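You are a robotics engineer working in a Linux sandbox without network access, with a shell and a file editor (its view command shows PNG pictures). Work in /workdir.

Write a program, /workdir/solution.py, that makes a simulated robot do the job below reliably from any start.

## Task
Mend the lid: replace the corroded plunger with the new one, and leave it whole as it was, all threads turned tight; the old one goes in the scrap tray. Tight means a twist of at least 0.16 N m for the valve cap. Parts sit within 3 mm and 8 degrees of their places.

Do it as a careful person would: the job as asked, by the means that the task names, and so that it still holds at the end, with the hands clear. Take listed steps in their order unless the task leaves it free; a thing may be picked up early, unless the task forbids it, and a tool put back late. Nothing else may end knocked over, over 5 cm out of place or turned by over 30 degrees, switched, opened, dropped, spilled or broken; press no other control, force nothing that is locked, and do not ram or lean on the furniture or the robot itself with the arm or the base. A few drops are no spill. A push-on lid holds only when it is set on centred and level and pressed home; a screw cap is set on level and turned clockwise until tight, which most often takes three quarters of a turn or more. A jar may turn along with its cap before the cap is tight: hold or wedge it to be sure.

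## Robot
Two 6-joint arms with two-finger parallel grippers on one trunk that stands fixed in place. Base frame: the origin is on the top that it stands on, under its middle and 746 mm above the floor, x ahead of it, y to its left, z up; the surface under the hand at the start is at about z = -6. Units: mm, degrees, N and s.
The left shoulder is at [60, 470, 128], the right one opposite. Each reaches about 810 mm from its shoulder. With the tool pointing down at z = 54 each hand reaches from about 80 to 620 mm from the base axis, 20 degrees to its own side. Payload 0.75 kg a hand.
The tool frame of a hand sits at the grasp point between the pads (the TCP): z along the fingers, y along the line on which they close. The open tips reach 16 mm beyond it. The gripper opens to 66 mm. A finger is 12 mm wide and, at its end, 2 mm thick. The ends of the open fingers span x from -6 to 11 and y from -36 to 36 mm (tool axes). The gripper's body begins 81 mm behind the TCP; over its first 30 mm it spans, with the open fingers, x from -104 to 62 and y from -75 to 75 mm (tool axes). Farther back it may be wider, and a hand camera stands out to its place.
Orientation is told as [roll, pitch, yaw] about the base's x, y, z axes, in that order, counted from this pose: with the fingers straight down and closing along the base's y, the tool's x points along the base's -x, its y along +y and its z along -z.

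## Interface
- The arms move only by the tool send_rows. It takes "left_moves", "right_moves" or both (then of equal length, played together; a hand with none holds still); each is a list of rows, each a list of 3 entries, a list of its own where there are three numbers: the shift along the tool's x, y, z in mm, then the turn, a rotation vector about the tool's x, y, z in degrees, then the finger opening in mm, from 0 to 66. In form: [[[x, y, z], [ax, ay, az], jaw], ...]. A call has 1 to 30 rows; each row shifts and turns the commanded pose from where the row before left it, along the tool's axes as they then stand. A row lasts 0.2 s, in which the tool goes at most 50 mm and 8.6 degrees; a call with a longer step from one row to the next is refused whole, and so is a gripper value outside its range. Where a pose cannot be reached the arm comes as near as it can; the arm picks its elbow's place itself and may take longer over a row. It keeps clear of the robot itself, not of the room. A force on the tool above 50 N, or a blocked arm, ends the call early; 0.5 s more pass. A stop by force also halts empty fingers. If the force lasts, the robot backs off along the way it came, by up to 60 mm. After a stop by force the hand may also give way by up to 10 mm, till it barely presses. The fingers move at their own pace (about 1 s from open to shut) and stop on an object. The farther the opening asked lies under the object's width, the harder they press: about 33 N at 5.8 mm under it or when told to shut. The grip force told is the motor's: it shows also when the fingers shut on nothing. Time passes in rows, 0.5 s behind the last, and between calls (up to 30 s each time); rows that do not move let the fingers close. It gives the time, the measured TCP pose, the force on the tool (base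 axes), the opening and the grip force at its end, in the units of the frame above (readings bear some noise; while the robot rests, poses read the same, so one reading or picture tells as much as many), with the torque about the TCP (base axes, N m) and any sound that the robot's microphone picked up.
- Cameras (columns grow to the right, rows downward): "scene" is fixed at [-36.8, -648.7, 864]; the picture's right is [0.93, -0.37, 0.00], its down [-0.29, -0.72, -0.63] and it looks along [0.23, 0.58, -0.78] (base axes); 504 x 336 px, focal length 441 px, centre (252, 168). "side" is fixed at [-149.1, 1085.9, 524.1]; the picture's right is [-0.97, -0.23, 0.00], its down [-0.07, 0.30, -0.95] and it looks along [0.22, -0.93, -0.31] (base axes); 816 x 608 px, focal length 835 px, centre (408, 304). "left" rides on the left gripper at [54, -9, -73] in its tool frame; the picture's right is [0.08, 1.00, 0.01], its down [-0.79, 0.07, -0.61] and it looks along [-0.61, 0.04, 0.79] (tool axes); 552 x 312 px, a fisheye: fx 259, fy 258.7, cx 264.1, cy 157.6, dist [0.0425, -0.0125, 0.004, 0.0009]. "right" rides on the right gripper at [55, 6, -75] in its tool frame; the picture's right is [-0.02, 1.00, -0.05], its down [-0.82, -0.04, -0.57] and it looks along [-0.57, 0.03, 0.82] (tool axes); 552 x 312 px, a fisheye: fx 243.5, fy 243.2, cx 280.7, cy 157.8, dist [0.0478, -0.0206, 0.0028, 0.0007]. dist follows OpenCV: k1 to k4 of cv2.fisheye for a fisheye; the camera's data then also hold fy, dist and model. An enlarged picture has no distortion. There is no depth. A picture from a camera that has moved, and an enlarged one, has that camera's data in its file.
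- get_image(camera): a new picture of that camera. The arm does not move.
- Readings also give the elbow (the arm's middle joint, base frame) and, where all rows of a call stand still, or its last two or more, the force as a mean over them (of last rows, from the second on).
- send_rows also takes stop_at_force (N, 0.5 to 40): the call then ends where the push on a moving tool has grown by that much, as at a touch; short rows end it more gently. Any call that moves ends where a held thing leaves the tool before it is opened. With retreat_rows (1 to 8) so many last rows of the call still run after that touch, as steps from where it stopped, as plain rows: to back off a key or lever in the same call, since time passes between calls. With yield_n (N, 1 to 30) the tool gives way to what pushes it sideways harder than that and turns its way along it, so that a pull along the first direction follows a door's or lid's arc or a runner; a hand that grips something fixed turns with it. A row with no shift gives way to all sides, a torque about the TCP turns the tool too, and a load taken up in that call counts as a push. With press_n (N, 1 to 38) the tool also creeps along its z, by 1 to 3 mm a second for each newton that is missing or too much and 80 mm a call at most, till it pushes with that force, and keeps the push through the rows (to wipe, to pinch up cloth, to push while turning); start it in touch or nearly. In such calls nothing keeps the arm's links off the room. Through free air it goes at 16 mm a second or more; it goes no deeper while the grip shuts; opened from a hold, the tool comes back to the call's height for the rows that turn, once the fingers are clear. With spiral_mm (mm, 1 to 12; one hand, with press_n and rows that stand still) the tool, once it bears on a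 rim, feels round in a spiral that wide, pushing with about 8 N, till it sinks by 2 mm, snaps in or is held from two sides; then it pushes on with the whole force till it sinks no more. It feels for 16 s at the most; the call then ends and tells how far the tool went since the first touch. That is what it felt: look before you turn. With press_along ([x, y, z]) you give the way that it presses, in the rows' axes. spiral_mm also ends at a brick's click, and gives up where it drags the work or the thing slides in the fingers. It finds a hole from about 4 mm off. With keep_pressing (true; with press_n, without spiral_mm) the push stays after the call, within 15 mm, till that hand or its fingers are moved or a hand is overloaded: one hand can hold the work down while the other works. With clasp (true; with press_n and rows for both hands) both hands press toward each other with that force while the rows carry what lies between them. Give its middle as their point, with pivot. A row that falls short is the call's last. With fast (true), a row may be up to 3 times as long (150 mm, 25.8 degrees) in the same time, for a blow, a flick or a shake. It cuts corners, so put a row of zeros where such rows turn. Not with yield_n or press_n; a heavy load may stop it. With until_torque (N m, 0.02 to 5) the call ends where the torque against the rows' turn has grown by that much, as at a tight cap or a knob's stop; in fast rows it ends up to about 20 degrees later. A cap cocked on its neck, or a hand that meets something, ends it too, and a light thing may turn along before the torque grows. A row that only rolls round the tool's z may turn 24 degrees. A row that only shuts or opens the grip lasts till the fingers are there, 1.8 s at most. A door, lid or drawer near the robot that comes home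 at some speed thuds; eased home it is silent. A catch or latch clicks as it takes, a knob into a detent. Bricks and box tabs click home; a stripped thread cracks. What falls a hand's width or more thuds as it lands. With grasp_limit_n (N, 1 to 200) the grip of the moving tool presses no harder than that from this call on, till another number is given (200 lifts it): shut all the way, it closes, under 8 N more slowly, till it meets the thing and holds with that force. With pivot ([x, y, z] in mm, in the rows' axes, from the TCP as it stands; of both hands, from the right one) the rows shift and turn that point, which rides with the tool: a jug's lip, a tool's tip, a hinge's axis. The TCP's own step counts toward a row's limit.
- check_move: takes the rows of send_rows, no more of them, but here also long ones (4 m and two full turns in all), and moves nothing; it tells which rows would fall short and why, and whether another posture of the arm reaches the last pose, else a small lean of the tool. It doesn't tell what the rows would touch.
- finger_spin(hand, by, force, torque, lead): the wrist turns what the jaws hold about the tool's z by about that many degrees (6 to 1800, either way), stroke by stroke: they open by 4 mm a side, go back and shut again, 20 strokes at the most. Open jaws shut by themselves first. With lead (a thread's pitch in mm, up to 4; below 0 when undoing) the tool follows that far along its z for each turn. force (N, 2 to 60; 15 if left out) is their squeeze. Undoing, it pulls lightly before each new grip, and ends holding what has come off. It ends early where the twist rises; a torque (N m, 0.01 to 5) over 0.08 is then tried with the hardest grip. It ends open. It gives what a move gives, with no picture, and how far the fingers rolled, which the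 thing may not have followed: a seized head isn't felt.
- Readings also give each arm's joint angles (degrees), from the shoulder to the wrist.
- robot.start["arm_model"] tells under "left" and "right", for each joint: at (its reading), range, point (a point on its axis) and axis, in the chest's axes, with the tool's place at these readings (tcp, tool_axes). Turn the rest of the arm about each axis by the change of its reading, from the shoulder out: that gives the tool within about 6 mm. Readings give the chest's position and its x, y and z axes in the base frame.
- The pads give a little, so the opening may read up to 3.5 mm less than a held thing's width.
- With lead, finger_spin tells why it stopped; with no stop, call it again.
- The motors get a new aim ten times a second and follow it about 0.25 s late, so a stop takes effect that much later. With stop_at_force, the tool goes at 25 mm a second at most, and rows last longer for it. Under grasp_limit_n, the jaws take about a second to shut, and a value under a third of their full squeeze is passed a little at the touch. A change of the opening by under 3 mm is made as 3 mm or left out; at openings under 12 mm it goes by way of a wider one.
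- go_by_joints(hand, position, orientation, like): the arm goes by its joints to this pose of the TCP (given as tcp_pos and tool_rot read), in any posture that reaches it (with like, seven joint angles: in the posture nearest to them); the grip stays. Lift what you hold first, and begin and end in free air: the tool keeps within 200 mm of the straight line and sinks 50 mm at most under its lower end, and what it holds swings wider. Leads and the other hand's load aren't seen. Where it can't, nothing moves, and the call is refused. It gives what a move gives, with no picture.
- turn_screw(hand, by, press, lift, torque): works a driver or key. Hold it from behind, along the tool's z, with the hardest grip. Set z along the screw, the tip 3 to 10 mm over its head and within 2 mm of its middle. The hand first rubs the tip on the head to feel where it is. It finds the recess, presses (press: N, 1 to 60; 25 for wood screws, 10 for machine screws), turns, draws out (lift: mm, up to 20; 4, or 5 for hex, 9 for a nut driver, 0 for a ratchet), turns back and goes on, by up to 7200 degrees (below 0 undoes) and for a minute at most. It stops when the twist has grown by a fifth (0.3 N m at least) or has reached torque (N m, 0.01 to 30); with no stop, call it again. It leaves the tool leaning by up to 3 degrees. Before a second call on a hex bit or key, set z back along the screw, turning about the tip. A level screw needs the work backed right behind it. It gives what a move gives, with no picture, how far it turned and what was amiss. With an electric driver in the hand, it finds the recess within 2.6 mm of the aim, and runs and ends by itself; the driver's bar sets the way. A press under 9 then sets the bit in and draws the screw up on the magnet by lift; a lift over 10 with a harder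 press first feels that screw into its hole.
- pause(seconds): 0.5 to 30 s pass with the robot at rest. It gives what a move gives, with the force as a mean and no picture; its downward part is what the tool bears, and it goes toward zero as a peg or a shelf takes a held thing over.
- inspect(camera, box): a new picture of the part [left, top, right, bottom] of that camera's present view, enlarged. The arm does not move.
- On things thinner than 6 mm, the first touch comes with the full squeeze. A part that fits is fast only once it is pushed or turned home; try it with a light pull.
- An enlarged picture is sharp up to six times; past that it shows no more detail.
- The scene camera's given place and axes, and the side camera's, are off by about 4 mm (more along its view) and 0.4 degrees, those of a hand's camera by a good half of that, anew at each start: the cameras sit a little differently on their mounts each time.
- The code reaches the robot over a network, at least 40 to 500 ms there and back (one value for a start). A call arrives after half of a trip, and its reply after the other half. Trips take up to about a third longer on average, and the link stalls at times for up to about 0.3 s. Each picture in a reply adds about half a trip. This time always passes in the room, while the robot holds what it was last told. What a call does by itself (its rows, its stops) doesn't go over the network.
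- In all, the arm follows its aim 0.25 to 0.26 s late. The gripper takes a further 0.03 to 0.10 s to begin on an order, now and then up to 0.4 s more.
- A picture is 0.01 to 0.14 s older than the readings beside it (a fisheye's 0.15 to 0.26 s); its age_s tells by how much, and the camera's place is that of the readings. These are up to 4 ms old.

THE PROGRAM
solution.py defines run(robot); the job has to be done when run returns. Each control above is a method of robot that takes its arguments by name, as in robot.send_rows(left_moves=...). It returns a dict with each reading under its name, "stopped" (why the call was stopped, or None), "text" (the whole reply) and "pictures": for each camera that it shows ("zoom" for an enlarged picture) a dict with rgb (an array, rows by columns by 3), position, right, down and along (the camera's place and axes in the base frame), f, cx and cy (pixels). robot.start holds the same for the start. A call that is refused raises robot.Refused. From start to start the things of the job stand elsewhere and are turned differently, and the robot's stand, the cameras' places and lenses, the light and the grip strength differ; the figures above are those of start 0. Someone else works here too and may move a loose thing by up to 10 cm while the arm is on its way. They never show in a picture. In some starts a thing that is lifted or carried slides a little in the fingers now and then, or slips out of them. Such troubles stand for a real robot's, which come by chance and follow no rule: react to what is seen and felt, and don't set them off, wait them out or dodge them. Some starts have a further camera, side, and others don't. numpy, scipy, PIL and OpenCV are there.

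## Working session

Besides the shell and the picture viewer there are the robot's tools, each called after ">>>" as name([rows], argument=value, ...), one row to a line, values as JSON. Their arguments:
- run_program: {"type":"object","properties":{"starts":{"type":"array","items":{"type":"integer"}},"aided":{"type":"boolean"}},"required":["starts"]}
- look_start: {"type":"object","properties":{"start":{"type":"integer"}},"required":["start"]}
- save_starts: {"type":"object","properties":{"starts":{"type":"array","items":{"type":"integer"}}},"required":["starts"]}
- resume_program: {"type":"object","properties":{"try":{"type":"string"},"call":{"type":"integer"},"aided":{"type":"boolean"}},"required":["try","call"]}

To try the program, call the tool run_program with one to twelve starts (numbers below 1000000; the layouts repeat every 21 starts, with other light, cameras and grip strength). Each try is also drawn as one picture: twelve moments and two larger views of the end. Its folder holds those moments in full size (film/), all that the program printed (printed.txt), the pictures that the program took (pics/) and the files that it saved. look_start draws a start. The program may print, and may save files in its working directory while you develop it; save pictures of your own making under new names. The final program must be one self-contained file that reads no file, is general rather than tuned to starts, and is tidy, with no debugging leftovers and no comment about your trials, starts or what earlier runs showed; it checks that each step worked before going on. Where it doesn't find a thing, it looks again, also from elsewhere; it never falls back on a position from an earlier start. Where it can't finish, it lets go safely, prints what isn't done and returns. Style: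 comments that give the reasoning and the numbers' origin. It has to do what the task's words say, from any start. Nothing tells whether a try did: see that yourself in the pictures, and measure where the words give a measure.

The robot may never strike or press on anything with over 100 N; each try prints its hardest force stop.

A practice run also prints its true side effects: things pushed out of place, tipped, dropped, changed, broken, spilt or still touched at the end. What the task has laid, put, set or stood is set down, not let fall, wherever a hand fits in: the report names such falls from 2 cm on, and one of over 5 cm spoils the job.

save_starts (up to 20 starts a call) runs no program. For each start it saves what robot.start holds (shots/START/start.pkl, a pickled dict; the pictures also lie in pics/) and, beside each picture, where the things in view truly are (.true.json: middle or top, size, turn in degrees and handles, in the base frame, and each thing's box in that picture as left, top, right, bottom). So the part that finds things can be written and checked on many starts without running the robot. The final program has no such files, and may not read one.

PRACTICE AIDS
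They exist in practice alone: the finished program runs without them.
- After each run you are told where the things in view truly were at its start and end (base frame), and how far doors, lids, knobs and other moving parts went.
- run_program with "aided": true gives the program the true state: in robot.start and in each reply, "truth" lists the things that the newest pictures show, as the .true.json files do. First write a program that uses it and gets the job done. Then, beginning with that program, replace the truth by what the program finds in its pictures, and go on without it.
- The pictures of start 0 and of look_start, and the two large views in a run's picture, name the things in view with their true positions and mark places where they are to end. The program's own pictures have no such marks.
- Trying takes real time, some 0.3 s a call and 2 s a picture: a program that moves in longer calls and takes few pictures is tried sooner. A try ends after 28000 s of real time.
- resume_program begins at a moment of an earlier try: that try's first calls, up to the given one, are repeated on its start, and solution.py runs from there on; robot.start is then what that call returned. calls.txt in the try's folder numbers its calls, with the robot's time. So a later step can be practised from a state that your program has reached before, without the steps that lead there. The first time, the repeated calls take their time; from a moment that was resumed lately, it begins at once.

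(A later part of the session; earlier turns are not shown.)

```bash
cd /workdir && ls && wc -l src/*.py dev/*.py && cat src/10_geom.py src/20_arm.py
```

```text
dev
pics
runs
shots
solution.py
src
start0
    86 src/10_geom.py
   188 src/20_arm.py
   221 src/30_view.py
    60 src/35_shapes.py
   133 src/40_hand.py
   145 src/45_find.py
   219 src/50_bench.py
   417 src/60_job.py
    24 dev/an1.py
    52 dev/an2.py
    94 dev/base.py
    11 dev/calls.py
    17 dev/e1.py
    19 dev/e10.py
    16 dev/e11.py
    21 dev/e12.py
    25 dev/e13.py
    16 dev/e2.py
    21 dev/e3.py
    18 dev/e4.py
    25 dev/e5.py
    18 dev/e6.py
    21 dev/e7.py
    24 dev/e8.py
    24 dev/e9.py
    30 dev/fit0.py
    29 dev/g1.py
    45 dev/g2.py
    52 dev/g3.py
    13 dev/lst.py
    20 dev/meas.py
    14 dev/mont.py
    48 dev/off.py
     8 dev/show.py
    25 dev/spy.py
    43 dev/tail.py
  2242 total
"""Mend the cooker lid: cap off, corroded plunger into the scrap tray, new plunger in, cap on and tight.

The fixed cameras only tell roughly where things are. Each grip and each fit is aimed with the hand's own
camera, by fitting the outline of the part to the edges in its picture. Units: mm, degrees, N and N m.
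"""
from contextlib import suppress
from functools import cached_property

import cv2
import numpy as np
from scipy.optimize import least_squares
from scipy.spatial.transform import Rotation

UP = np.array([0.0, 0.0, 1.0])
FLAT = np.array([1.0, 1.0, 0.0])
TOOL_DOWN = np.diag([-1.0, 1.0, -1.0])   # the tool's axes at roll = pitch = yaw = 0
OPEN = 66.0                              # widest opening of the fingers
TIP = 16.0                               # the fingertips reach this far beyond the TCP
MIDDLE = np.array([165.0, 0.0, -6.0])    # the table between the arms: its middle at the height that is given,
HALF = (235.0, 440.0)                    # and its half size as far as the hands reach


class Trouble(Exception):
    """A step did not work."""


class LidMoved(Trouble):
    """The lid has to be found again."""


def turn(vector):
    """Rotation matrix of a rotation vector in degrees."""
    return cv2.Rodrigues(np.radians(np.asarray(vector, float)))[0]


def turn_of(matrix):
    """Rotation vector in degrees of a rotation matrix."""
    return Rotation.from_matrix(matrix).as_rotvec(degrees=True)


def norm(v):
    return np.linalg.norm(v, axis=-1)


def unit(v):
    return v / (norm(v)[..., None] + 1e-12)


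def wrap(angle):
    return (angle + 180.0) % 360.0 - 180.0


def bearing(v):
    return float(np.degrees(np.arctan2(v[1], v[0])))


def heading(angle):
    a = np.radians(angle)
    return np.stack([np.cos(a), np.sin(a), 0.0 * a], -1)


def best(pairs):
    """The pair (score, thing) with the highest score."""
    return max(pairs, key=lambda pair: pair[0], default=(0.0, None))


def tool_axes(yaw, lean):
    """The fingers always close along a level line. lean swings them forward about it, the camera's side down."""
    return turn(yaw * UP) @ turn([0.0, -lean, 0.0]) @ TOOL_DOWN


def lean_for(axis):
    """The lean at which this direction, given in the tool's axes, points up."""
    return bearing([-axis[2], -axis[0]])


def lattice(*spans):
    """The points of a box about zero, given as (half size, step) for x, y and z."""
    ticks = [np.arange(-round(half / step), round(half / step) + 1) * float(step) for half, step in spans]
    return np.stack(np.meshgrid(*ticks, indexing="ij"), -1).squeeze()


def grid(*spans):
    return lattice(*spans).reshape(-1, 3)


class Arm:
    """One arm: its kinematics, and moves that allow for its soft, sticky joints."""

    JOINTS = [0, 1, 3, 4, 5, 6]          # the third of the seven listed joints is fixed
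    # Measured: each joint trails its command by this many degrees before it slides ...
    BAND = np.array([0.35, 0.6, 0.35, 0.12, 0.15, 0.12])
    # ... and beyond that acts as a spring of this many N m per radian.
    SPRING = np.array([48.0, 134.0, 190.0, 48.0, 40.0, 30.0])
    STILL = (np.zeros(3), np.zeros(3))

    def __init__(self, robot, hand):
        self.robot, self.hand = robot, hand
        self.sign = 1.0 if hand == "right" else -1.0   # the left arm counts its first and last joint the other way
        model = robot.start["arm_model"][hand]
        chest = np.array(robot.start["chest position"])
        self.q_model = np.array(model["at"])[self.JOINTS]
        self.points = np.array(model["point"])[self.JOINTS] + chest
        self.axes = unit(np.array(model["axis"])[self.JOINTS])
        self.limits = np.array(model["range"])[self.JOINTS]
        self.tcp_model = np.array(model["tcp"]) + chest
        self.rot_model = Rotation.from_matrix(np.array(model["tool_axes"]).T).as_matrix()
        self.shoulder = self.points[1]
        self.bias = np.zeros(6)          # sag of each joint under its command, learnt on the way
        self.skew = np.zeros(3)          # true minus read angle about the three wrist axes
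        self.note(robot.start)
        self.aim = (self.pos, self.rot_read)
        self.yaw, self.lean = self.attitude()          # as last asked for
        self.jaw = OPEN

    def forward(self, q):
        """TCP, tool axes and Jacobian (mm and degrees per degree) at the joint angles q."""
        rot, shift, axes, points = np.eye(3), np.zeros(3), [], []
        for axis, point, angle in zip(self.axes, self.points, q - self.q_model):
            axes.append(rot @ axis)
            points.append(rot @ point + shift)
            step = turn(axis * angle)
            shift = shift + rot @ (point - step @ point)
            rot = rot @ step
        pos, axes = rot @ self.tcp_model + shift, np.array(axes)
        jacobian = np.vstack([np.radians(np.cross(axes, pos - np.array(points)).T), axes.T])
        return pos, rot @ self.rot_model, jacobian

    def inverse(self, pos, rot, q):
        q = np.array(q, float)
        for _ in range(30):
            at, axes, jacobian = self.forward(q)
            miss = np.r_[pos - at, turn_of(rot @ axes.T)]
            if abs(miss).max() < 2e-3:
                break
            step = np.linalg.solve(jacobian.T @ jacobian + 1e-4 * np.eye(6), jacobian.T @ miss)
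            q += step * min(1.0, 20.0 / abs(step).max())
        return q

    def correction(self, q):
        """Rotation from the tool's axes as read to the true ones."""
        return turn(self.forward(q)[2][3:, 3:] @ self.skew)

    def note(self, reply):
        hand = self.hand
        self.pos = np.array(reply[hand + "_tcp_pos"], float)
        self.rot_read = Rotation.from_euler("xyz", reply[hand + "_tool_rot"], degrees=True).as_matrix() @ TOOL_DOWN
        self.q = self.inverse(self.pos, self.rot_read, np.array(reply[hand + "_joint angles"])[self.JOINTS])
        self.width = reply[hand + "_gripper_width"]
        self.force = np.array(reply[hand + "_contact_force"])
        self.twist = reply[hand + "_moment"][2]

    @property
    def rot(self):
        return self.correction(self.q) @ self.rot_read

    def attitude(self):
        """Yaw and lean as they truly are."""
        return bearing(self.rot[:, 1]) - 90.0, lean_for(self.rot[2])

    def azimuth(self, pos):
        return bearing(pos - self.shoulder)

    def roll(self, pos, yaw):
        """How far the wrist is turned from its middle, clockwise as seen from above."""
        return wrap(self.azimuth(pos) - yaw)

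    def posture(self, pos, yaw, lean, q):
        """Joint angles near q that truly give this pose, or None if it is out of reach."""
        for _ in range(2):
            q = self.inverse(pos, self.correction(q).T @ tool_axes(yaw, lean), q)
        fine = norm(self.forward(q)[0] - pos) < 0.5 and (self.limits[:, 0] < q).all() and (q < self.limits[:, 1]).all()
        return q if fine else None

    def reaches(self, pos, yaw=None, lean=0.0):
        """Whether the pose is in easy reach: elbow and wrist not stretched straight, and the roll off its stops."""
        yaw = self.azimuth(pos) if yaw is None else yaw
        wrist = pos - 200.0 * tool_axes(yaw, lean)[:, 2]
        if not 180 < norm(wrist - self.shoulder) < 600 or abs(self.roll(pos, yaw)) > 155:   # the arm is 606 long
            return False
        q = self.posture(pos, yaw, lean, np.array([self.sign * self.azimuth(wrist), 20, 90, 0, 70,
                                                   self.sign * self.roll(pos, yaw)]))
        return q is not None and abs(q[3]) < 100 and 25 < q[4] < 120 and abs(q[5]) < 165

    def play(self, rows, **options):
        """Send rows and keep track of the commanded pose. Returns why the arm stopped, if it did."""
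        for first in range(0, len(rows), 30):
            part = rows[first:first + 30]
            moves = [[list(map(float, s)), list(map(float, t)), float(self.jaw)] for s, t in part]
            reply = self.robot.send_rows(**{self.hand + "_moves": moves}, **options)
            self.note(reply)
            if reply["stopped"] or "now the measured one" in reply["text"] or "out of reach" in reply["text"]:
                self.aim = (self.pos, self.rot_read)   # the robot goes on from where it is
                return reply["stopped"] or "it fell short"
            for shift, twist in part:
                self.aim = (self.aim[0] + self.aim[1] @ shift, self.aim[1] @ turn(twist))
        return None

    def command(self, joints):
        """Lead the commanded pose through these joint angles, and rest till a picture would be sharp."""
        rows, (pos, rot) = [], self.aim
        for q in joints:
            to, axes, _ = self.forward(q)
            twist = turn_of(rot.T @ axes)
            count = int(max(norm(to - pos) / 49.0, norm(twist) / 8.5)) + 1   # a row's limits
            rows += [((rot @ turn(twist * i / count)).T @ (to - pos) / count, twist / count) for i in range(count)]
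            pos, rot = to, axes
        stopped = self.play(rows + [self.STILL])
        if stopped:
            raise Trouble(f"the {self.hand} arm stopped: {stopped}")

    def glide(self, pos, yaw=None, lean=None, step=30.0, gain=1.0, detour=None):
        """Go straight to pos, step mm a row. Each joint's command leads by its friction band, so that the tool
        keeps to the line. gain tells how much to learn of the sag; it is 0 where the tool may touch something."""
        pos, begin, (yaw_now, lean_now) = np.array(pos, float), self.q, self.attitude()
        yaw, lean = self.yaw if yaw is None else yaw, self.lean if lean is None else lean
        roll_now, roll = self.roll(self.pos, yaw_now), self.roll(pos, yaw)
        count = int(max(norm(pos - self.pos) / step, abs(roll - roll_now) / 7.0, abs(lean - lean_now) / 4.0)) + 1
        path, q, way = [], self.q, np.zeros(6)
        for t in np.arange(1, count + 1) / count:
            point = self.pos + t * (pos - self.pos)
            point = detour(point) if detour else point
            then = self.posture(point, self.azimuth(point) - roll_now - t * (roll - roll_now),
                                lean_now + t * (lean - lean_now), q)
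            if then is None:
                raise Trouble(f"the {self.hand} arm does not reach {point.round()}")
            way = np.where(abs(then - q) * count > 0.04, np.sign(then - q), 0.0)
            path.append(then + self.bias + 0.9 * way * self.BAND)
            q = then
        self.yaw, self.lean = yaw, lean
        self.command(path)
        if gain:
            lag = path[-1] - self.q
            slid = self.bias + gain * (lag - way * self.BAND - self.bias)
            stuck = np.clip(self.bias + gain * 0.1 * way, lag - self.BAND, lag + self.BAND)
            self.bias = np.clip(np.where((abs(self.q - begin) > 0.06) & (way != 0), slid, stuck), -3.0, 3.0)

    def settle(self, pos, yaw=None, lean=None, within=0.6, step=10.0):
        """Glide to pos, and again until the readings say that the tool is there."""
        for attempt in range(8):
            self.glide(pos, yaw, lean, step, gain=0.6 if attempt else 1.0)
            if norm(self.pos - pos) < within:
                break

    def lower(self, pos, step=2.0):
        """Sink to pos in short steps. Returns True as soon as something holds the tool up: it then trails
        by over 2 mm, three times what it does in free air, and so soft an arm bears down with about 2 N."""
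        begin, count = self.pos, int((self.pos[2] - pos[2]) / step) + 1
        for z in np.linspace(begin[2], pos[2], count + 1)[1:]:
            self.glide(pos * FLAT + z * UP, step=1.5, gain=0.0)
            if self.pos[2] - z > 2.0:
                self.push(0.0)
                return True
        return False

    def spin(self, angle, step=23.0, **options):
        """Roll the wrist clockwise, step degrees a row. Returns why it stopped, if it did."""
        count = int(abs(angle) / step) + 1
        stopped = self.play([(np.zeros(3), UP * angle / count)] * count, **options)
        self.yaw = self.attitude()[0]
        return stopped

    def fingers(self, opening):
        self.jaw = opening
        self.play([self.STILL] * 3)

    def push(self, force):
        """Bear straight down with this force: wind each joint's spring by the torque that it needs."""
        torque = np.degrees(self.forward(self.q)[2][2]) / 1000.0 * -force
        now = self.inverse(*self.aim, self.q)
        then = self.q + self.bias + np.degrees(torque / self.SPRING)
        self.command([now + t * (then - now) for t in (0.25, 0.5, 0.75, 1.0)])
```

```bash
cd /workdir && cat src/30_view.py src/35_shapes.py
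```

```text
class View:
    """One picture, with its camera's place in some frame."""

    def __init__(self, picture, eye=None, axes=None):
        self.rgb = picture["rgb"]
        self.eye = np.array(picture["position"] if eye is None else eye, float)
        self.axes = camera_axes(picture) if axes is None else axes
        self.focal = np.array([picture["f"], picture.get("fy", picture["f"])])
        self.centre = np.array([picture["cx"], picture["cy"]]) - 0.5   # pixels are counted by their middles
        self.bend = np.array(picture["dist"]) if picture.get("model") == "fisheye" else None
        self.size = np.array(self.rgb.shape[1::-1])
        self.clear = np.ones(self.rgb.shape[:2], np.uint8)             # 0 where the hand is in the way
        # On a log scale an edge is as strong in the shade as in the light; the 16 keeps grain down.
        self.tone = np.log(cv2.GaussianBlur(self.rgb.astype(np.float32), (0, 0), 0.9) + 16.0)

    def stretch(self, angle):
        return 1.0 + sum(k * angle ** (2 * i + 2) for i, k in enumerate(self.bend))

    def project(self, points):
        local = (points - self.eye) @ self.axes
        if self.bend is None:
            flat = local[..., :2] / np.maximum(local[..., 2:], 1.0)
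        else:
            angle = np.arctan2(norm(local[..., :2]), local[..., 2])
            flat = unit(local[..., :2]) * (angle * self.stretch(angle))[..., None]
        return self.centre + self.focal * flat

    def rays(self, pixels):
        flat = (pixels - self.centre) / self.focal
        if self.bend is not None:
            angle = norm(flat)
            for _ in range(8):
                angle = norm(flat) / self.stretch(angle)
            flat = unit(flat) * np.tan(np.minimum(angle, 1.5))[..., None]
        return unit(np.concatenate([flat, np.ones_like(flat[..., :1])], -1)) @ self.axes.T

    def on_level(self, pixels, height):
        rays = self.rays(pixels)
        return self.eye + rays * (height - self.eye[2]) / np.minimum(rays[..., 2:], -0.05)

    def pixels_per_mm(self, point):
        return self.focal[0] / norm(point - self.eye)

    def cells(self, pixels):
        """Rows and columns of these pixels, and whether each of them shows the room."""
        whole = np.rint(pixels).astype(np.int32)
        inside = np.clip(whole, 3, self.size - 4)
        rows, columns = inside[..., 1], inside[..., 0]
        return rows, columns, (rows == whole[..., 1]) & (columns == whole[..., 0]) & (self.clear[rows, columns] > 0)

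    def tones(self, points):
        """The tone that the picture has at these points, and whether it shows them."""
        rows, columns, seen = self.cells(self.project(points))
        return self.tone[rows, columns], seen

    def hide(self, points, margin=0.012):
        """Mark what lies behind the convex body of these points, and a margin in radians, as unseen."""
        hull = cv2.convexHull(np.rint(np.clip(self.project(points), -2e4, 2e4)).astype(np.int32))
        cv2.fillConvexPoly(self.clear, hull, 0)
        cv2.polylines(self.clear, [hull], True, 0, int(2 * margin * self.focal[0]) + 3)

    def normals(self, points, tangents):
        pixels = self.project(points)
        return pixels, unit(self.project(points + 0.1 * tangents) - pixels)[:, ::-1] * [1, -1]

    @cached_property
    def gradient(self):
        """The steepest colour channel's slope at each pixel, and the slope that mere grain gives."""
        dx, dy = (cv2.Sobel(self.tone, cv2.CV_32F, *order, scale=0.125) for order in ((1, 0), (0, 1)))
        steepest = (dx * dx + dy * dy).argmax(2)[..., None]
        dx, dy = (np.take_along_axis(d, steepest, 2)[..., 0] for d in (dx, dy))
        return dx, dy, max(float(np.median(np.hypot(dx, dy)[self.clear > 0])), 0.004)

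    @cached_property
    def distances(self):
        """For each of 12 directions, every pixel's distance from the nearest edge that runs that way."""
        dx, dy, grain = self.gradient
        gain = 100.0 / grain
        edges = cv2.Canny((dx * gain).astype(np.int16), (dy * gain).astype(np.int16), 250, 500, L2gradient=True) > 0
        angle = np.arctan2(dy, dx) * 12 / np.pi
        return np.array([cv2.distanceTransform((~edges | (abs((angle - k + 6) % 12 - 6) > 1.3)).astype(np.uint8),
                                               cv2.DIST_L2, 3) for k in range(12)])

    def match(self, points, tangents, shifts, slack):
        """For each shift of an outline, how much of it lies on edges of the picture: 0 to 1. slack is in pixels."""
        normals = self.normals(points + shifts.mean(0), tangents)[1]
        way = np.rint(np.arctan2(normals[:, 1], normals[:, 0]) * 12 / np.pi).astype(int) % 12
        rows, columns, seen = self.cells(self.project(points + shifts[:, None]))
        near = np.maximum(0.0, 1.0 - (self.distances[way, rows, columns] / slack) ** 2)
        return (near * seen).sum(1) / np.maximum(seen.sum(1), 0.4 * len(points))

    def edges_near(self, points, tangents, reach):
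        """The picture's edge across each outline point, within reach pixels: place, normal, and whether found."""
        pixels, normals = self.normals(points, tangents)
        steps = np.arange(-reach - 1.0, reach + 1.01, 0.25)
        across = (pixels[:, None] + steps[:, None] * normals[:, None]).astype(np.float32)
        tones = cv2.remap(self.tone, across[..., 0], across[..., 1], cv2.INTER_CUBIC, borderMode=cv2.BORDER_REPLICATE)
        slope = abs(tones[:, 6:] - tones[:, :-6]).max(2) / 1.5
        peak = slope[:, 1:-1] * (slope[:, 1:-1] >= np.maximum(slope[:, 2:], slope[:, :-2]))
        peak *= peak > 2.5 * self.gradient[2]
        chosen = (np.sqrt(peak) * np.exp(-(steps[4:-4] / reach) ** 2)).argmax(1)
        found = pixels + steps[4:-4][chosen, None] * normals
        return found, normals, (peak.max(1) > 0) & self.cells(found)[2]


def camera_axes(picture):
    return Rotation.from_matrix(np.array([picture[k] for k in ("right", "down", "along")]).T).as_matrix()


class Shape:
    """A part made of upright turned pieces (x, [(radius, height), ...]), with the circles that show as edges."""

    def __init__(self, pieces, rings, lines=()):
        self.pieces = [(x, np.array(profile, float)) for x, profile in pieces]
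        self.rings, self.lines = list(rings), list(lines)

    def __add__(self, other):
        return Shape(self.pieces + other.pieces, self.rings + other.rings, self.lines + other.lines)

    def moved(self, dx, dz):
        return Shape([(x + dx, profile + [0, dz]) for x, profile in self.pieces],
                     [(x + dx, r, z + dz) for x, r, z in self.rings])

    @cached_property
    def hull(self):
        around = heading(np.arange(0, 360, 20.0))
        return np.vstack([r * around + [x, 0, z] for x, profile in self.pieces for r, z in profile])

    def outline(self, eye):
        """Points and tangents of the edges that can be seen from eye, in the part's own frame."""
        points, tangents, lines = [], [], list(self.lines)
        for x, r, z in self.rings:
            angles = np.linspace(0, 360, int(14 * r ** 0.55), endpoint=False)
            points.append(r * heading(angles) + [x, 0, z])
            tangents.append(heading(angles + 90))
        for x, profile in self.pieces:
            towards = eye[:2] - [x, 0]
            for (r0, z0), (r1, z1) in zip(profile, profile[1:]):
                if r0 == r1 and z1 - z0 > 6 and norm(towards) > r0:   # a wall shows where the view grazes it
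                    for side in (-1, 1):
                        out = r0 * heading(bearing(towards) + side * np.degrees(np.arccos(r0 / norm(towards))))
                        lines.append((out + [x, 0, z0], out + [x, 0, z1]))
        for a, b in lines:
            count = int(norm(np.cross(b - a, unit(eye - a))) / 1.2)
            points.append(a + np.outer(np.arange(count) + 0.5, b - a) / max(count, 1))
            tangents.append(np.tile(unit(b - a), (count, 1)))
        points, tangents = np.vstack(points), np.vstack(tangents)
        seen = self.shows(points, eye)
        return points[seen], tangents[seen]

    def shows(self, points, eye):
        """Which of these points the part itself does not hide from eye."""
        sight = points[:, None] + unit(eye - points)[:, None] * np.geomspace(0.6, 70, 16)[:, None]
        seen = np.ones(len(points), bool)
        for x, profile in self.pieces:
            wall = np.interp(sight[..., 2], profile[:, 1], profile[:, 0], left=0, right=0)
            seen &= (norm(sight[..., :2] - [x, 0]) > wall - 0.05).all(1)
        return seen


class Pose:
    """A shape at some place, turn and scale."""

    def __init__(self, shape, pos, rot, scale):
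        self.shape, self.pos, self.rot, self.scale = shape, np.array(pos, float), rot, scale

    def at(self, local):
        return self.pos + self.scale * np.asarray(local, float) @ self.rot.T

    def outline(self, view):
        points, tangents = self.shape.outline((view.eye - self.pos) @ self.rot / self.scale)
        return self.at(points), tangents @ self.rot.T

    def nudged(self, shift, twist=(0, 0, 0), about=None):
        about, step = self.pos if about is None else about, turn(twist)
        return Pose(self.shape, about + step @ (self.pos - about) + shift, step @ self.rot, self.scale)

    def carried(self, pos, rot):
        """This pose, given in some frame, in the frame in which that one has the place pos and the axes rot."""
        return Pose(self.shape, pos + rot @ self.pos, rot @ self.rot, self.scale)

    def hull(self):
        return self.at(self.shape.hull)

    def middle(self):
        return self.at(UP * self.shape.hull[:, 2].max() / 2)

    def as_(self, shape):
        return Pose(shape, self.pos, self.rot, self.scale)

    def slid(self, eye, ratio):
        """The pose that looks the same from eye but is larger and farther by this ratio."""
        return Pose(self.shape, eye + ratio * (self.pos - eye), self.rot, self.scale * ratio)

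    def score(self, view, slack=2.0):
        return float(view.match(*self.outline(view), np.zeros((1, 3)), slack)[0])

    def search(self, view, shifts, step):
        """The best of these shifts, which lie step mm apart, as (score, pose)."""
        scores = view.match(*self.outline(view), shifts, max(1.5, 1.2 * step * view.pixels_per_mm(self.pos)))
        return float(scores.max()), self.nudged(shifts[scores.argmax()])

    def fit(self, view, spread, reach=(6, 4, 3, 2, 2)):
        """Pull the outline onto the picture's edges. spread tells how far (3 x mm, 3 x degrees) it may be off."""
        pose, moved, spread = self, np.zeros(6), np.maximum(spread, 1e-3)
        for pixels in reach:
            points, tangents = pose.outline(view)
            found, normals, good = view.edges_near(points, tangents, pixels)
            points, found, normals = points[good], found[good], normals[good]
            lever, here = np.radians(points - pose.pos), view.project(points)
            ways = list(np.eye(3)) + [np.cross(axis, lever) for axis in np.eye(3)]
            slopes = np.stack([((view.project(points + 0.01 * w) - here) * normals).sum(1) / 0.01 for w in ways], 1)
            miss, step = ((found - here) * normals).sum(1), np.zeros(6)
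            for _ in range(6):   # Cauchy weights let stray edges go
                weighted = slopes.T / (1.0 + ((miss - slopes @ step) / (0.3 * pixels)) ** 2)
                step = np.linalg.solve(weighted @ slopes + np.diag(spread ** -2.0),
                                       weighted @ miss - moved / spread ** 2)
            pose, moved = pose.nudged(step[:3], step[3:]), moved + step
        return pose


def finger(side, opening, back):
    """The four corners of a finger's cross-section, back mm behind its tip, in the tool's axes.
    The numbers are a fit of straight edges to pictures of the fingers."""
    front, rear = 8.57 + 0.2 * back, -1.24 - 0.348 * back
    inner, outer = opening / 2 + 0.093 * back, opening / 2 + 1.3 + 0.447 * back
    return np.array([[x, side * y, TIP - back] for x, y in ((front, outer), (front, inner), (rear, inner), (rear, outer))])


def finger_edges(opening):
    ends = [(finger(side, opening, 0), finger(side, opening, 28)) for side in (-1, 1)]
    return Shape([], [], [line for tip, back in ends
                          for line in ((tip[0], back[0]), (tip[1], tip[2]), (tip[2], back[2]))])


def hand_balls(opening):
    """Balls (x, y, z, radius) in the tool's axes that cover the fingers, their rails, the bracket, camera and wrist."""
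    half = [(3 - 0.07 * back, opening / 2 + 1 + 0.27 * back, TIP - back, 4 + 0.2 * back) for back in (4, 14, 28, 50)]
    half += [(0, 55, -95, 22), (-80, 14, -102, 26), (52, 0, -80, 12), (0, 0, -130, 40), (0, 0, -200, 45)]
    return np.vstack([half, np.array(half) * [1, -1, 1, 1]])


# The parts as measured in close pictures, for a lid 150 mm across; all of them scale with the lid.
# Heights count from each part's foot, and the lid's x points from its middle to the valve.
PLUNGER = Shape([(0, [(3, 0), (4.5, 3), (4.5, 14), (7, 14.01), (7, 26), (6, 27)])],
                [(0, 3, 0), (0, 4.5, 5.6), (0, 7, 14), (0, 7, 26), (0, 6, 27)])
CAP = Shape([(0, [(13, 0), (13, 12), (13.75, 12.01), (13.75, 30), (12, 33)])],
            [(0, 8.3, 0), (0, 13, 0), (0, 12, 33), (0, 1.8, 33)])
RIM = Shape([], [(0, 75.2, 4)])
VALVE_X, SEAT_TOP, NUT_TOP = 36.0, 39.0, 24.0
NUT = 13.6 * heading(np.arange(30.0, 400.0, 60.0)) + [VALVE_X, 0, NUT_TOP]
LID = RIM + Shape([(0, [(75.2, 0), (75.2, 4), (66, 10), (52, 15.5), (36, 19), (0, 21)]),        # dome
                   (0, [(11, 21), (11, 25)]),                                                   # boss
                   (-36, [(11, 29), (11, 43), (9, 45.3)]),                                      # vent weight
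                   (VALVE_X, [(11.7, 19), (11.7, NUT_TOP), (8, 24.01), (8, 38), (7, SEAT_TOP)])],  # seat
                  [(0, 11, 25), (0, 6.9, 25), (-36, 9, 45.3)], zip(NUT, NUT[1:]))
SEAT_MOUTH = Shape([], [(VALVE_X, 7.1, SEAT_TOP), (VALVE_X, 5.8, SEAT_TOP)])

# Weights of the log tones of red, green and blue that bring out each colour.
BRASS, VERDIGRIS, RED = (0.0, 1.0, -1.0), (-1.0, 1.0, 0.0), (1.0, -1.0, 0.0)
VALVE, TABLE, TRAY, HELD, LOST = "on the valve", "on the table", "in the scrap tray", "in a hand", "not found"


class Part:
    """A loose part. On the valve its foot enters at the height mouth, and comes to rest at the height home."""

    def __init__(self, name, shape, tint, mouth, home, place):
        self.name, self.shape, self.tint = name, shape, np.array(tint, np.float32)
        self.mouth, self.home, self.place = mouth, home, place
        self.radius, self.height = shape.pieces[0][1].max(0)
        self.opening = 2 * self.radius + 28.0   # of the fingers that come to take it
        self.pose = None                        # where it was last seen off the valve
        self.vain = []                          # where a closer look did not find it

    def tcp_for(self, pose, yaw, lean):
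        """Where the TCP goes to take the part 6 mm from its top, or from its foot if that is up. The fingertips
        then reach nearly one radius beyond that point, which is as far as they can when it lies on the table."""
        point = pose.at(UP * (6.0 if pose.rot[2, 2] < -0.7 else self.height - 6.0))
        return point - tool_axes(yaw, lean) @ [2.5 + 0.06 * lean, 0.0, TIP + 2.0 - self.radius * pose.scale]
```

```bash
cd /workdir && cat src/40_hand.py src/45_find.py
```

```text
def enlarge(robot, camera, view, point, radius):
    """An enlarged picture of what lies within radius of a point, as far as the camera's field goes."""
    point = np.asarray(point, float)
    half = int(min(view.focal[0] * np.arctan(radius / norm(point - view.eye)), view.size[1] / 2))
    middle = np.clip(view.project(point), half, view.size - half).astype(int)
    return robot.inspect(camera=camera, box=np.r_[middle - half, middle + half].tolist())["pictures"]["zoom"]


class FixedCamera:
    def __init__(self, robot, name):
        self.robot, self.name, self.whole = robot, name, View(robot.start["pictures"][name])

    def look(self, point=None, radius=None):
        if point is None:
            return View(self.robot.get_image(camera=self.name)["pictures"][self.name])
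        return View(enlarge(self.robot, self.name, self.whole, point, radius))


def round_trunk(point):
    """The nearest point at which the gripper, 110 wide at its bracket, can turn freely beside the trunk's pole."""
    pole = np.array([-30.0, 0.0, point[2]])   # it leans back: this is where it is at the gripper's height
    return pole + unit(point - pole) * max(norm(point - pole), 155.0)


class Hand(Arm):
    """An arm with its camera, and with what it holds."""

    def __init__(self, robot, hand):
        super().__init__(robot, hand)
        self.lens = robot.start["pictures"][hand]
        self.eye_told = self.rot_read.T @ (self.lens["position"] - self.pos)
        self.eye_axes = self.rot_read.T @ camera_axes(self.lens)
        self.eye = self.eye_told         # in the tool's axes; find_eye() puts it right
        self.level = MIDDLE[2]           # the table's height as this arm reads it
        self.trued = False               # whether skew, eye and level have been measured
        self.held = None                 # the held part's pose in the tool's axes

    def snap(self, point=None, radius=None):
        """A picture: the whole fisheye, or enlarged round a point that is given in the tool's axes."""
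        if point is None:
            return self.robot.get_image(camera=self.hand)["pictures"][self.hand]
        return enlarge(self.robot, self.hand, View(self.lens, self.eye, self.eye_axes), point, radius)

    def find_eye(self):
        """The camera sits some millimetres off its given place: measure it against the open fingers."""
        view = View(self.snap([3, 0, 10], 48), self.eye_told, self.eye_axes)
        fingers = Pose(finger_edges(self.width), np.zeros(3), np.eye(3), 1.0)
        fingers = fingers.search(view, grid((9, 1), (8, 1), (10, 2)), 1.0)[1].fit(view, [3, 3, 3, 0, 0, 0])
        dbg('eye', fingers.pos, fingers.score(view), pic=(view, fingers))
        if fingers.score(view) > 0.5:
            self.eye = self.eye_told - fingers.pos

    def view_from(self, picture, pos, rot):
        """The picture as taken with the tool at pos and rot, with the fingers blanked out."""
        view = View(picture, pos + rot @ self.eye, rot @ self.eye_axes)
        for side in (-1, 1):
            view.hide(pos + np.vstack([finger(side, self.width, back) for back in (0, 70)]) @ rot.T)
        return view

    def view_of(self, picture):
        read = camera_axes(picture) @ self.eye_axes.T   # a picture tells the tool's pose finer than the readings do
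        pos, rot = picture["position"] - read @ self.eye_told, self.correction(self.q) @ read
        view = self.view_from(picture, pos, rot)
        if self.held:
            view.hide(self.held.carried(pos, rot).hull())
        return view

    def look(self, point=None, radius=None):
        return self.view_of(self.snap(None if point is None else (point - self.pos) @ self.rot, radius))

    def over(self, pos):
        """The point above pos from which a held part (34 below the TCP) passes over the lid (62 high)."""
        return pos * FLAT + max(pos[2], self.level + 108.0) * UP

    def serves(self, pos, yaw=None, lean=0.0):
        return self.reaches(self.over(pos), yaw) and (
            not lean or self.reaches(pos, yaw, lean) and self.reaches(self.over(pos), yaw, lean))

    def travel(self, pos, yaw, lean=0.0):
        """Go up, across with the tool upright and clear of the trunk, and down to pos."""
        pos = np.array(pos, float)
        if norm((pos - self.pos) * FLAT) > 25 or abs(wrap(yaw - self.yaw)) > 20 or abs(lean - self.lean) > 15:
            leave, arrive = self.over(self.pos), self.over(pos)
            legs = [(leave, self.yaw, self.lean, None), (leave, self.yaw, 0.0, None),
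                    (round_trunk(leave), self.yaw, 0.0, None), (round_trunk(arrive), yaw, 0.0, round_trunk),
                    (arrive, yaw, 0.0, None), (arrive, yaw, lean, None)]
            last = self.pos
            for point, to_yaw, to_lean, detour in legs:
                if norm(point - last) > 3 or to_yaw != self.yaw or to_lean != self.lean:
                    self.glide(point, to_yaw, to_lean, detour=detour)
                    last = point
        self.glide(pos, yaw, lean, step=15.0)

    def park(self):
        """Beside the arm's own foot, out of the other arm's way and high over the pot."""
        pos = np.array([240.0, -420.0 * self.sign, 250.0])
        if norm(self.pos - pos) > 20:
            self.glide(self.over(self.pos))
            self.travel([min(self.pos[0], 200.0), self.pos[1], self.pos[2]], self.yaw)   # back from the leaflet
            self.travel(pos, 0.0)

    def grip(self, pose):
        """Shut the fingers on the part that stands at pose."""
        self.fingers(0.0)
        self.held = pose.carried(-self.pos @ self.rot, self.rot.T)
        across = np.ptp(self.held.hull()[:, 1])
        dbg('grip', self.width, across, self.held.pos, self.held.rot[:, 2])
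        if not 0.4 * across < self.width < across + 3:
            raise Trouble("the fingers missed the part")
        if abs(self.held.rot[1, 2]) < 0.7:   # the flat pads centre a round part and turn it into their plane
            axis, middle = self.held.rot[:, 2], self.held.middle()
            self.held = self.held.nudged([0, -middle[1], 0], np.degrees(np.cross(axis, unit(axis * [1, 0, 1]))), middle)

    def check_load(self):
        """See how the part now sits in the fingers: it may have slid or swung between the pads."""
        if self.width < 4:
            raise Trouble("the part slipped out of the fingers")
        middle = self.held.middle()
        view = self.view_from(self.snap(middle, 32), np.zeros(3), np.eye(3))
        found = []
        for swing in range(-30, 31, 6):
            score, pose = self.held.nudged(0, [0, swing, 0], middle).search(view, grid((6, 0.6), (1.2, 0.6), (8, 0.8)), 0.5)
            found.append((score - 0.003 * abs(swing) - 0.01 * norm(pose.middle() - middle), pose))
        pose = best(found)[1].fit(view, [1, 1, 1, 1, 2, 0])
        dbg('load', self.held.pos, '->', pose.pos, np.degrees(pose.rot[:2, 2]), round(pose.score(view, 3), 2), np.round([f[0] for f in found], 2), pic=(view, pose))
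        if pose.score(view, 3) > 0.3:
            self.held = pose

    def release(self):
        self.fingers(min(self.width + 18.0, OPEN))
        self.held = None


def peaks(scores, places, apart, count):
    """Indices of the best places, no two of them nearer than apart."""
    scores, found = scores.copy(), []
    while len(found) < count and scores.max() > 0:
        found.append(scores.argmax())
        scores[norm(places - places[found[-1]]) < apart] = 0
    return found


def rims(view, middle, half, scales):
    """Places on the table within half (x, y) of middle where the picture shows a circle like the lid's rim."""
    shifts = grid((half[0], 4), (half[1], 4), (0, 1))
    poses = [Pose(RIM, middle, np.eye(3), scale) for scale in scales]
    slack = max(2.0, 5 * view.pixels_per_mm(middle))
    scores = np.array([view.match(*(part[::3] for part in pose.outline(view)), shifts, slack) for pose in poses])
    return [poses[scores[:, i].argmax()].nudged(shifts[i]) for i in peaks(scores.max(0), shifts, 50, 3)]


def fittings(shape):
    return Shape(shape.pieces, shape.rings[1:], shape.lines)


def lid_score(view, lid):
    """Both the rim and the fittings have to lie on edges, and the lid has to be about level."""
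    return np.sqrt(lid.as_(RIM).score(view) * lid.as_(fittings(lid.shape)).score(view)) * (lid.rot[2, 2] > 0.98)


def lid_on(view, rim, shape):
    """The whole lid fitted onto a rim, as (score, pose)."""
    rim = rim.search(view, grid((8, 1), (8, 1), (0, 1)), 3.0)[1]
    rim = rim.fit(view, [100, 100, 100, 2, 2, 0], (12, 9, 6, 4, 3))
    turned = [Pose(fittings(shape), rim.pos, rim.rot @ turn(yaw * UP), rim.scale) for yaw in range(0, 360, 4)]
    lid = max(turned, key=lambda pose: pose.score(view, 2.5 * view.pixels_per_mm(rim.pos)))
    lid = lid.as_(shape).fit(view, [20, 20, 20, 2, 2, 5])
    return lid_score(view, lid), lid


def blobs(view, part, middle, half):
    """Points within half (x, y) of middle where a patch of the part's size and tint stands out."""
    points = middle + lattice((half[0], 2), (half[1], 2), (0, 1))
    tones, seen = view.tones(points)
    if seen.sum() < 100:
        return []
    tint = tones @ part.tint
    tint = np.clip(128 + 100 * np.where(seen, tint - np.median(tint[seen]), 0), 0, 255).astype(np.uint8)
    excess = np.clip((tint.astype(np.float32) - cv2.medianBlur(tint, 4 * int(part.radius) + 1)) / 100, 0, 0.4)
    small, large = (cv2.GaussianBlur(excess, (0, 0), k * part.radius) for k in (0.35, 1.2))
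    scores, points = (seen * (small - 1.3 * large - 0.02)).ravel(), points.reshape(-1, 3)
    return points[peaks(scores, points, 25, 4)]


def tinted(view, pose, tint):
    """How well the pose's silhouette, and not its surroundings, has the tint: up to 1."""
    pixels = view.project(pose.hull())
    middle, ways = (pixels.min(0) + pixels.max(0)) / 2, heading(np.arange(0, 360, 10.0))[:, :2]
    with np.errstate(divide="ignore"):
        edge = (((pixels - middle) @ ways.T).max(0) / np.maximum(ways @ ways.T, 0.0)).min(1)[:, None] * ways
    rows, columns, seen = view.cells(middle + np.array([0.3, 0.5, 0.65, 0.8, 1.3, 1.5, 1.9, 2.2])[:, None, None] * edge)
    if seen[:4].mean() < 0.7 or not seen[6:].any():
        return 0.0
    tones = view.tone[rows, columns] @ tint
    share = np.clip((tones - np.median(tones[6:][seen[6:]])) / 0.1 - 0.4, 0, 1) * seen
    glare = view.rgb[rows, columns].max(-1) > 240        # a highlight has no colour: it counts half
    return float(np.maximum(share, 0.5 * glare)[:4].mean() - np.maximum(share, 0.5 * glare)[4:6].mean())


def sight(view, part, scale, middle, half):
    """What may be the part, on its foot, head or side on the level of middle, as a list of (score, pose)."""
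    centre = UP * part.height / 2 * scale
    ways = [(np.eye(3), centre[2]), (turn([180, 0, 0]), centre[2])]
    ways += [(turn(yaw * UP) @ turn([0, 90, 0]), part.radius * scale) for yaw in range(0, 360, 15)]
    step, sightings = part.radius / 6, []
    for point in blobs(view, part, middle + centre, half):
        poses = [Pose(part.shape, view.on_level(view.project(point), middle[2] + up) - rot @ centre, rot, scale)
                 for rot, up in ways]
        found = [pose.search(view, grid((7 * step, step), (7 * step, step), (0, 1)), step) for pose in poses]
        fine, fitted = max(1.0, 0.4 * view.pixels_per_mm(point)), []
        for _, pose in found[:2] + sorted(found[2:], key=lambda pair: -pair[0])[:3]:
            pose = pose.fit(view, [3, 3, 0.5, 0, 0, 10], fine * np.array([3, 2, 1.5]))
            fitted.append((pose.score(view, 1.6 * fine) * tinted(view, pose, part.tint), pose))
        sightings.append(best(fitted))
    return sightings


def tray_in(view, level, lid):
    """The middle of the red tray, as far as the picture shows it, or None."""
    points = MIDDLE * FLAT + (level + 12) * UP + lattice((HALF[0], 3), (HALF[1], 3), (0, 1))   # at half its height
    view.hide(lid.hull())   # it mirrors the tray, and its brass looks reddish
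    tones, seen = view.tones(points)
    red = seen & (tones @ RED > 0.37)   # log(red / green) is up to 0.2 on a brown table, and from 0.5 on the tray
    mask = cv2.morphologyEx(red.astype(np.uint8), cv2.MORPH_OPEN, np.ones((2, 2)))
    for contour in sorted(cv2.findContours(mask, cv2.RETR_EXTERNAL, cv2.CHAIN_APPROX_NONE)[0], key=len, reverse=True):
        inside = cv2.fillConvexPoly(np.zeros_like(mask), cv2.convexHull(contour), 1) > 0
        if 3000 < 9 * inside.sum() < 20000:   # it covers about 11000 square mm
            return points[inside].mean(0) - 12 * UP
    return None


def distance_to(mask):
    return cv2.distanceTransform((~mask).astype(np.uint8), cv2.DIST_L2, 5)


class Table:
    """A map of where the table is bare, and of the room that this leaves for a hand."""

    CELL = 3.0

    def __init__(self):
        self.points = MIDDLE * FLAT + lattice((HALF[0] + 60, self.CELL), (HALF[1] + 60, self.CELL), (0, 1))
        self.bare = np.zeros(self.points.shape[:2], bool)
        self.to_thing = self.to_bare = self.to_tall = np.zeros(self.bare.shape)

    def see(self, view, level, without=None):
        """Take in a picture: bare table has the table's colour and no edges. A close picture of a part
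        overrules what was known, and that part (without) does not count as being in the way."""
        points = self.points + level * UP
        rows, columns, seen = view.cells(view.project(points))
        seen &= unit(view.eye - points)[..., 2] > 0.35
        inner = seen & (abs(points - MIDDLE)[..., :2] < (150, 340)).all(-1)
        sample = seen & self.bare if (seen & self.bare).sum() > 200 else inner
        if not sample.any():
            return
        off = cv2.medianBlur(view.tone, 3)[rows, columns]
        off -= np.median(off[sample], 0)
        edge = cv2.dilate(np.hypot(*view.gradient[:2]), np.ones((2, 2)))[rows, columns]
        light = off.mean(-1)
        bare = (np.ptp(off, axis=-1) < 0.2) & (-0.7 < light) & (light < 0.45) & (edge < 0.03 + 2 * np.median(edge[sample]))
        if without is None:
            self.bare |= bare & seen
        else:
            view.hide(without.hull(), 0.04)
            bare |= ~view.tones(points)[1]
            self.bare = np.where(seen & (norm(points - without.pos) < 90), bare, self.bare | bare & seen)
        self.bare = cv2.medianBlur(self.bare.astype(np.uint8), 3) > 0
        self.to_thing, self.to_bare = distance_to(~self.bare) * self.CELL, distance_to(self.bare) * self.CELL
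        # What is broad and lies round the work is taken to be tall: the leaflet, the pot, the arms' feet.
        outer = (self.points[..., 0] > 320) | (abs(self.points[..., 1]) > 410)
        self.to_tall = distance_to(outer & (self.to_bare > 35)) * self.CELL - 35

    def at(self, points):
        """The map's indices for these points."""
        cells = np.rint((points - self.points[0, 0])[..., :2] / self.CELL).astype(int)
        return tuple(np.clip(cells, 0, np.array(self.bare.shape) - 1).T)
```

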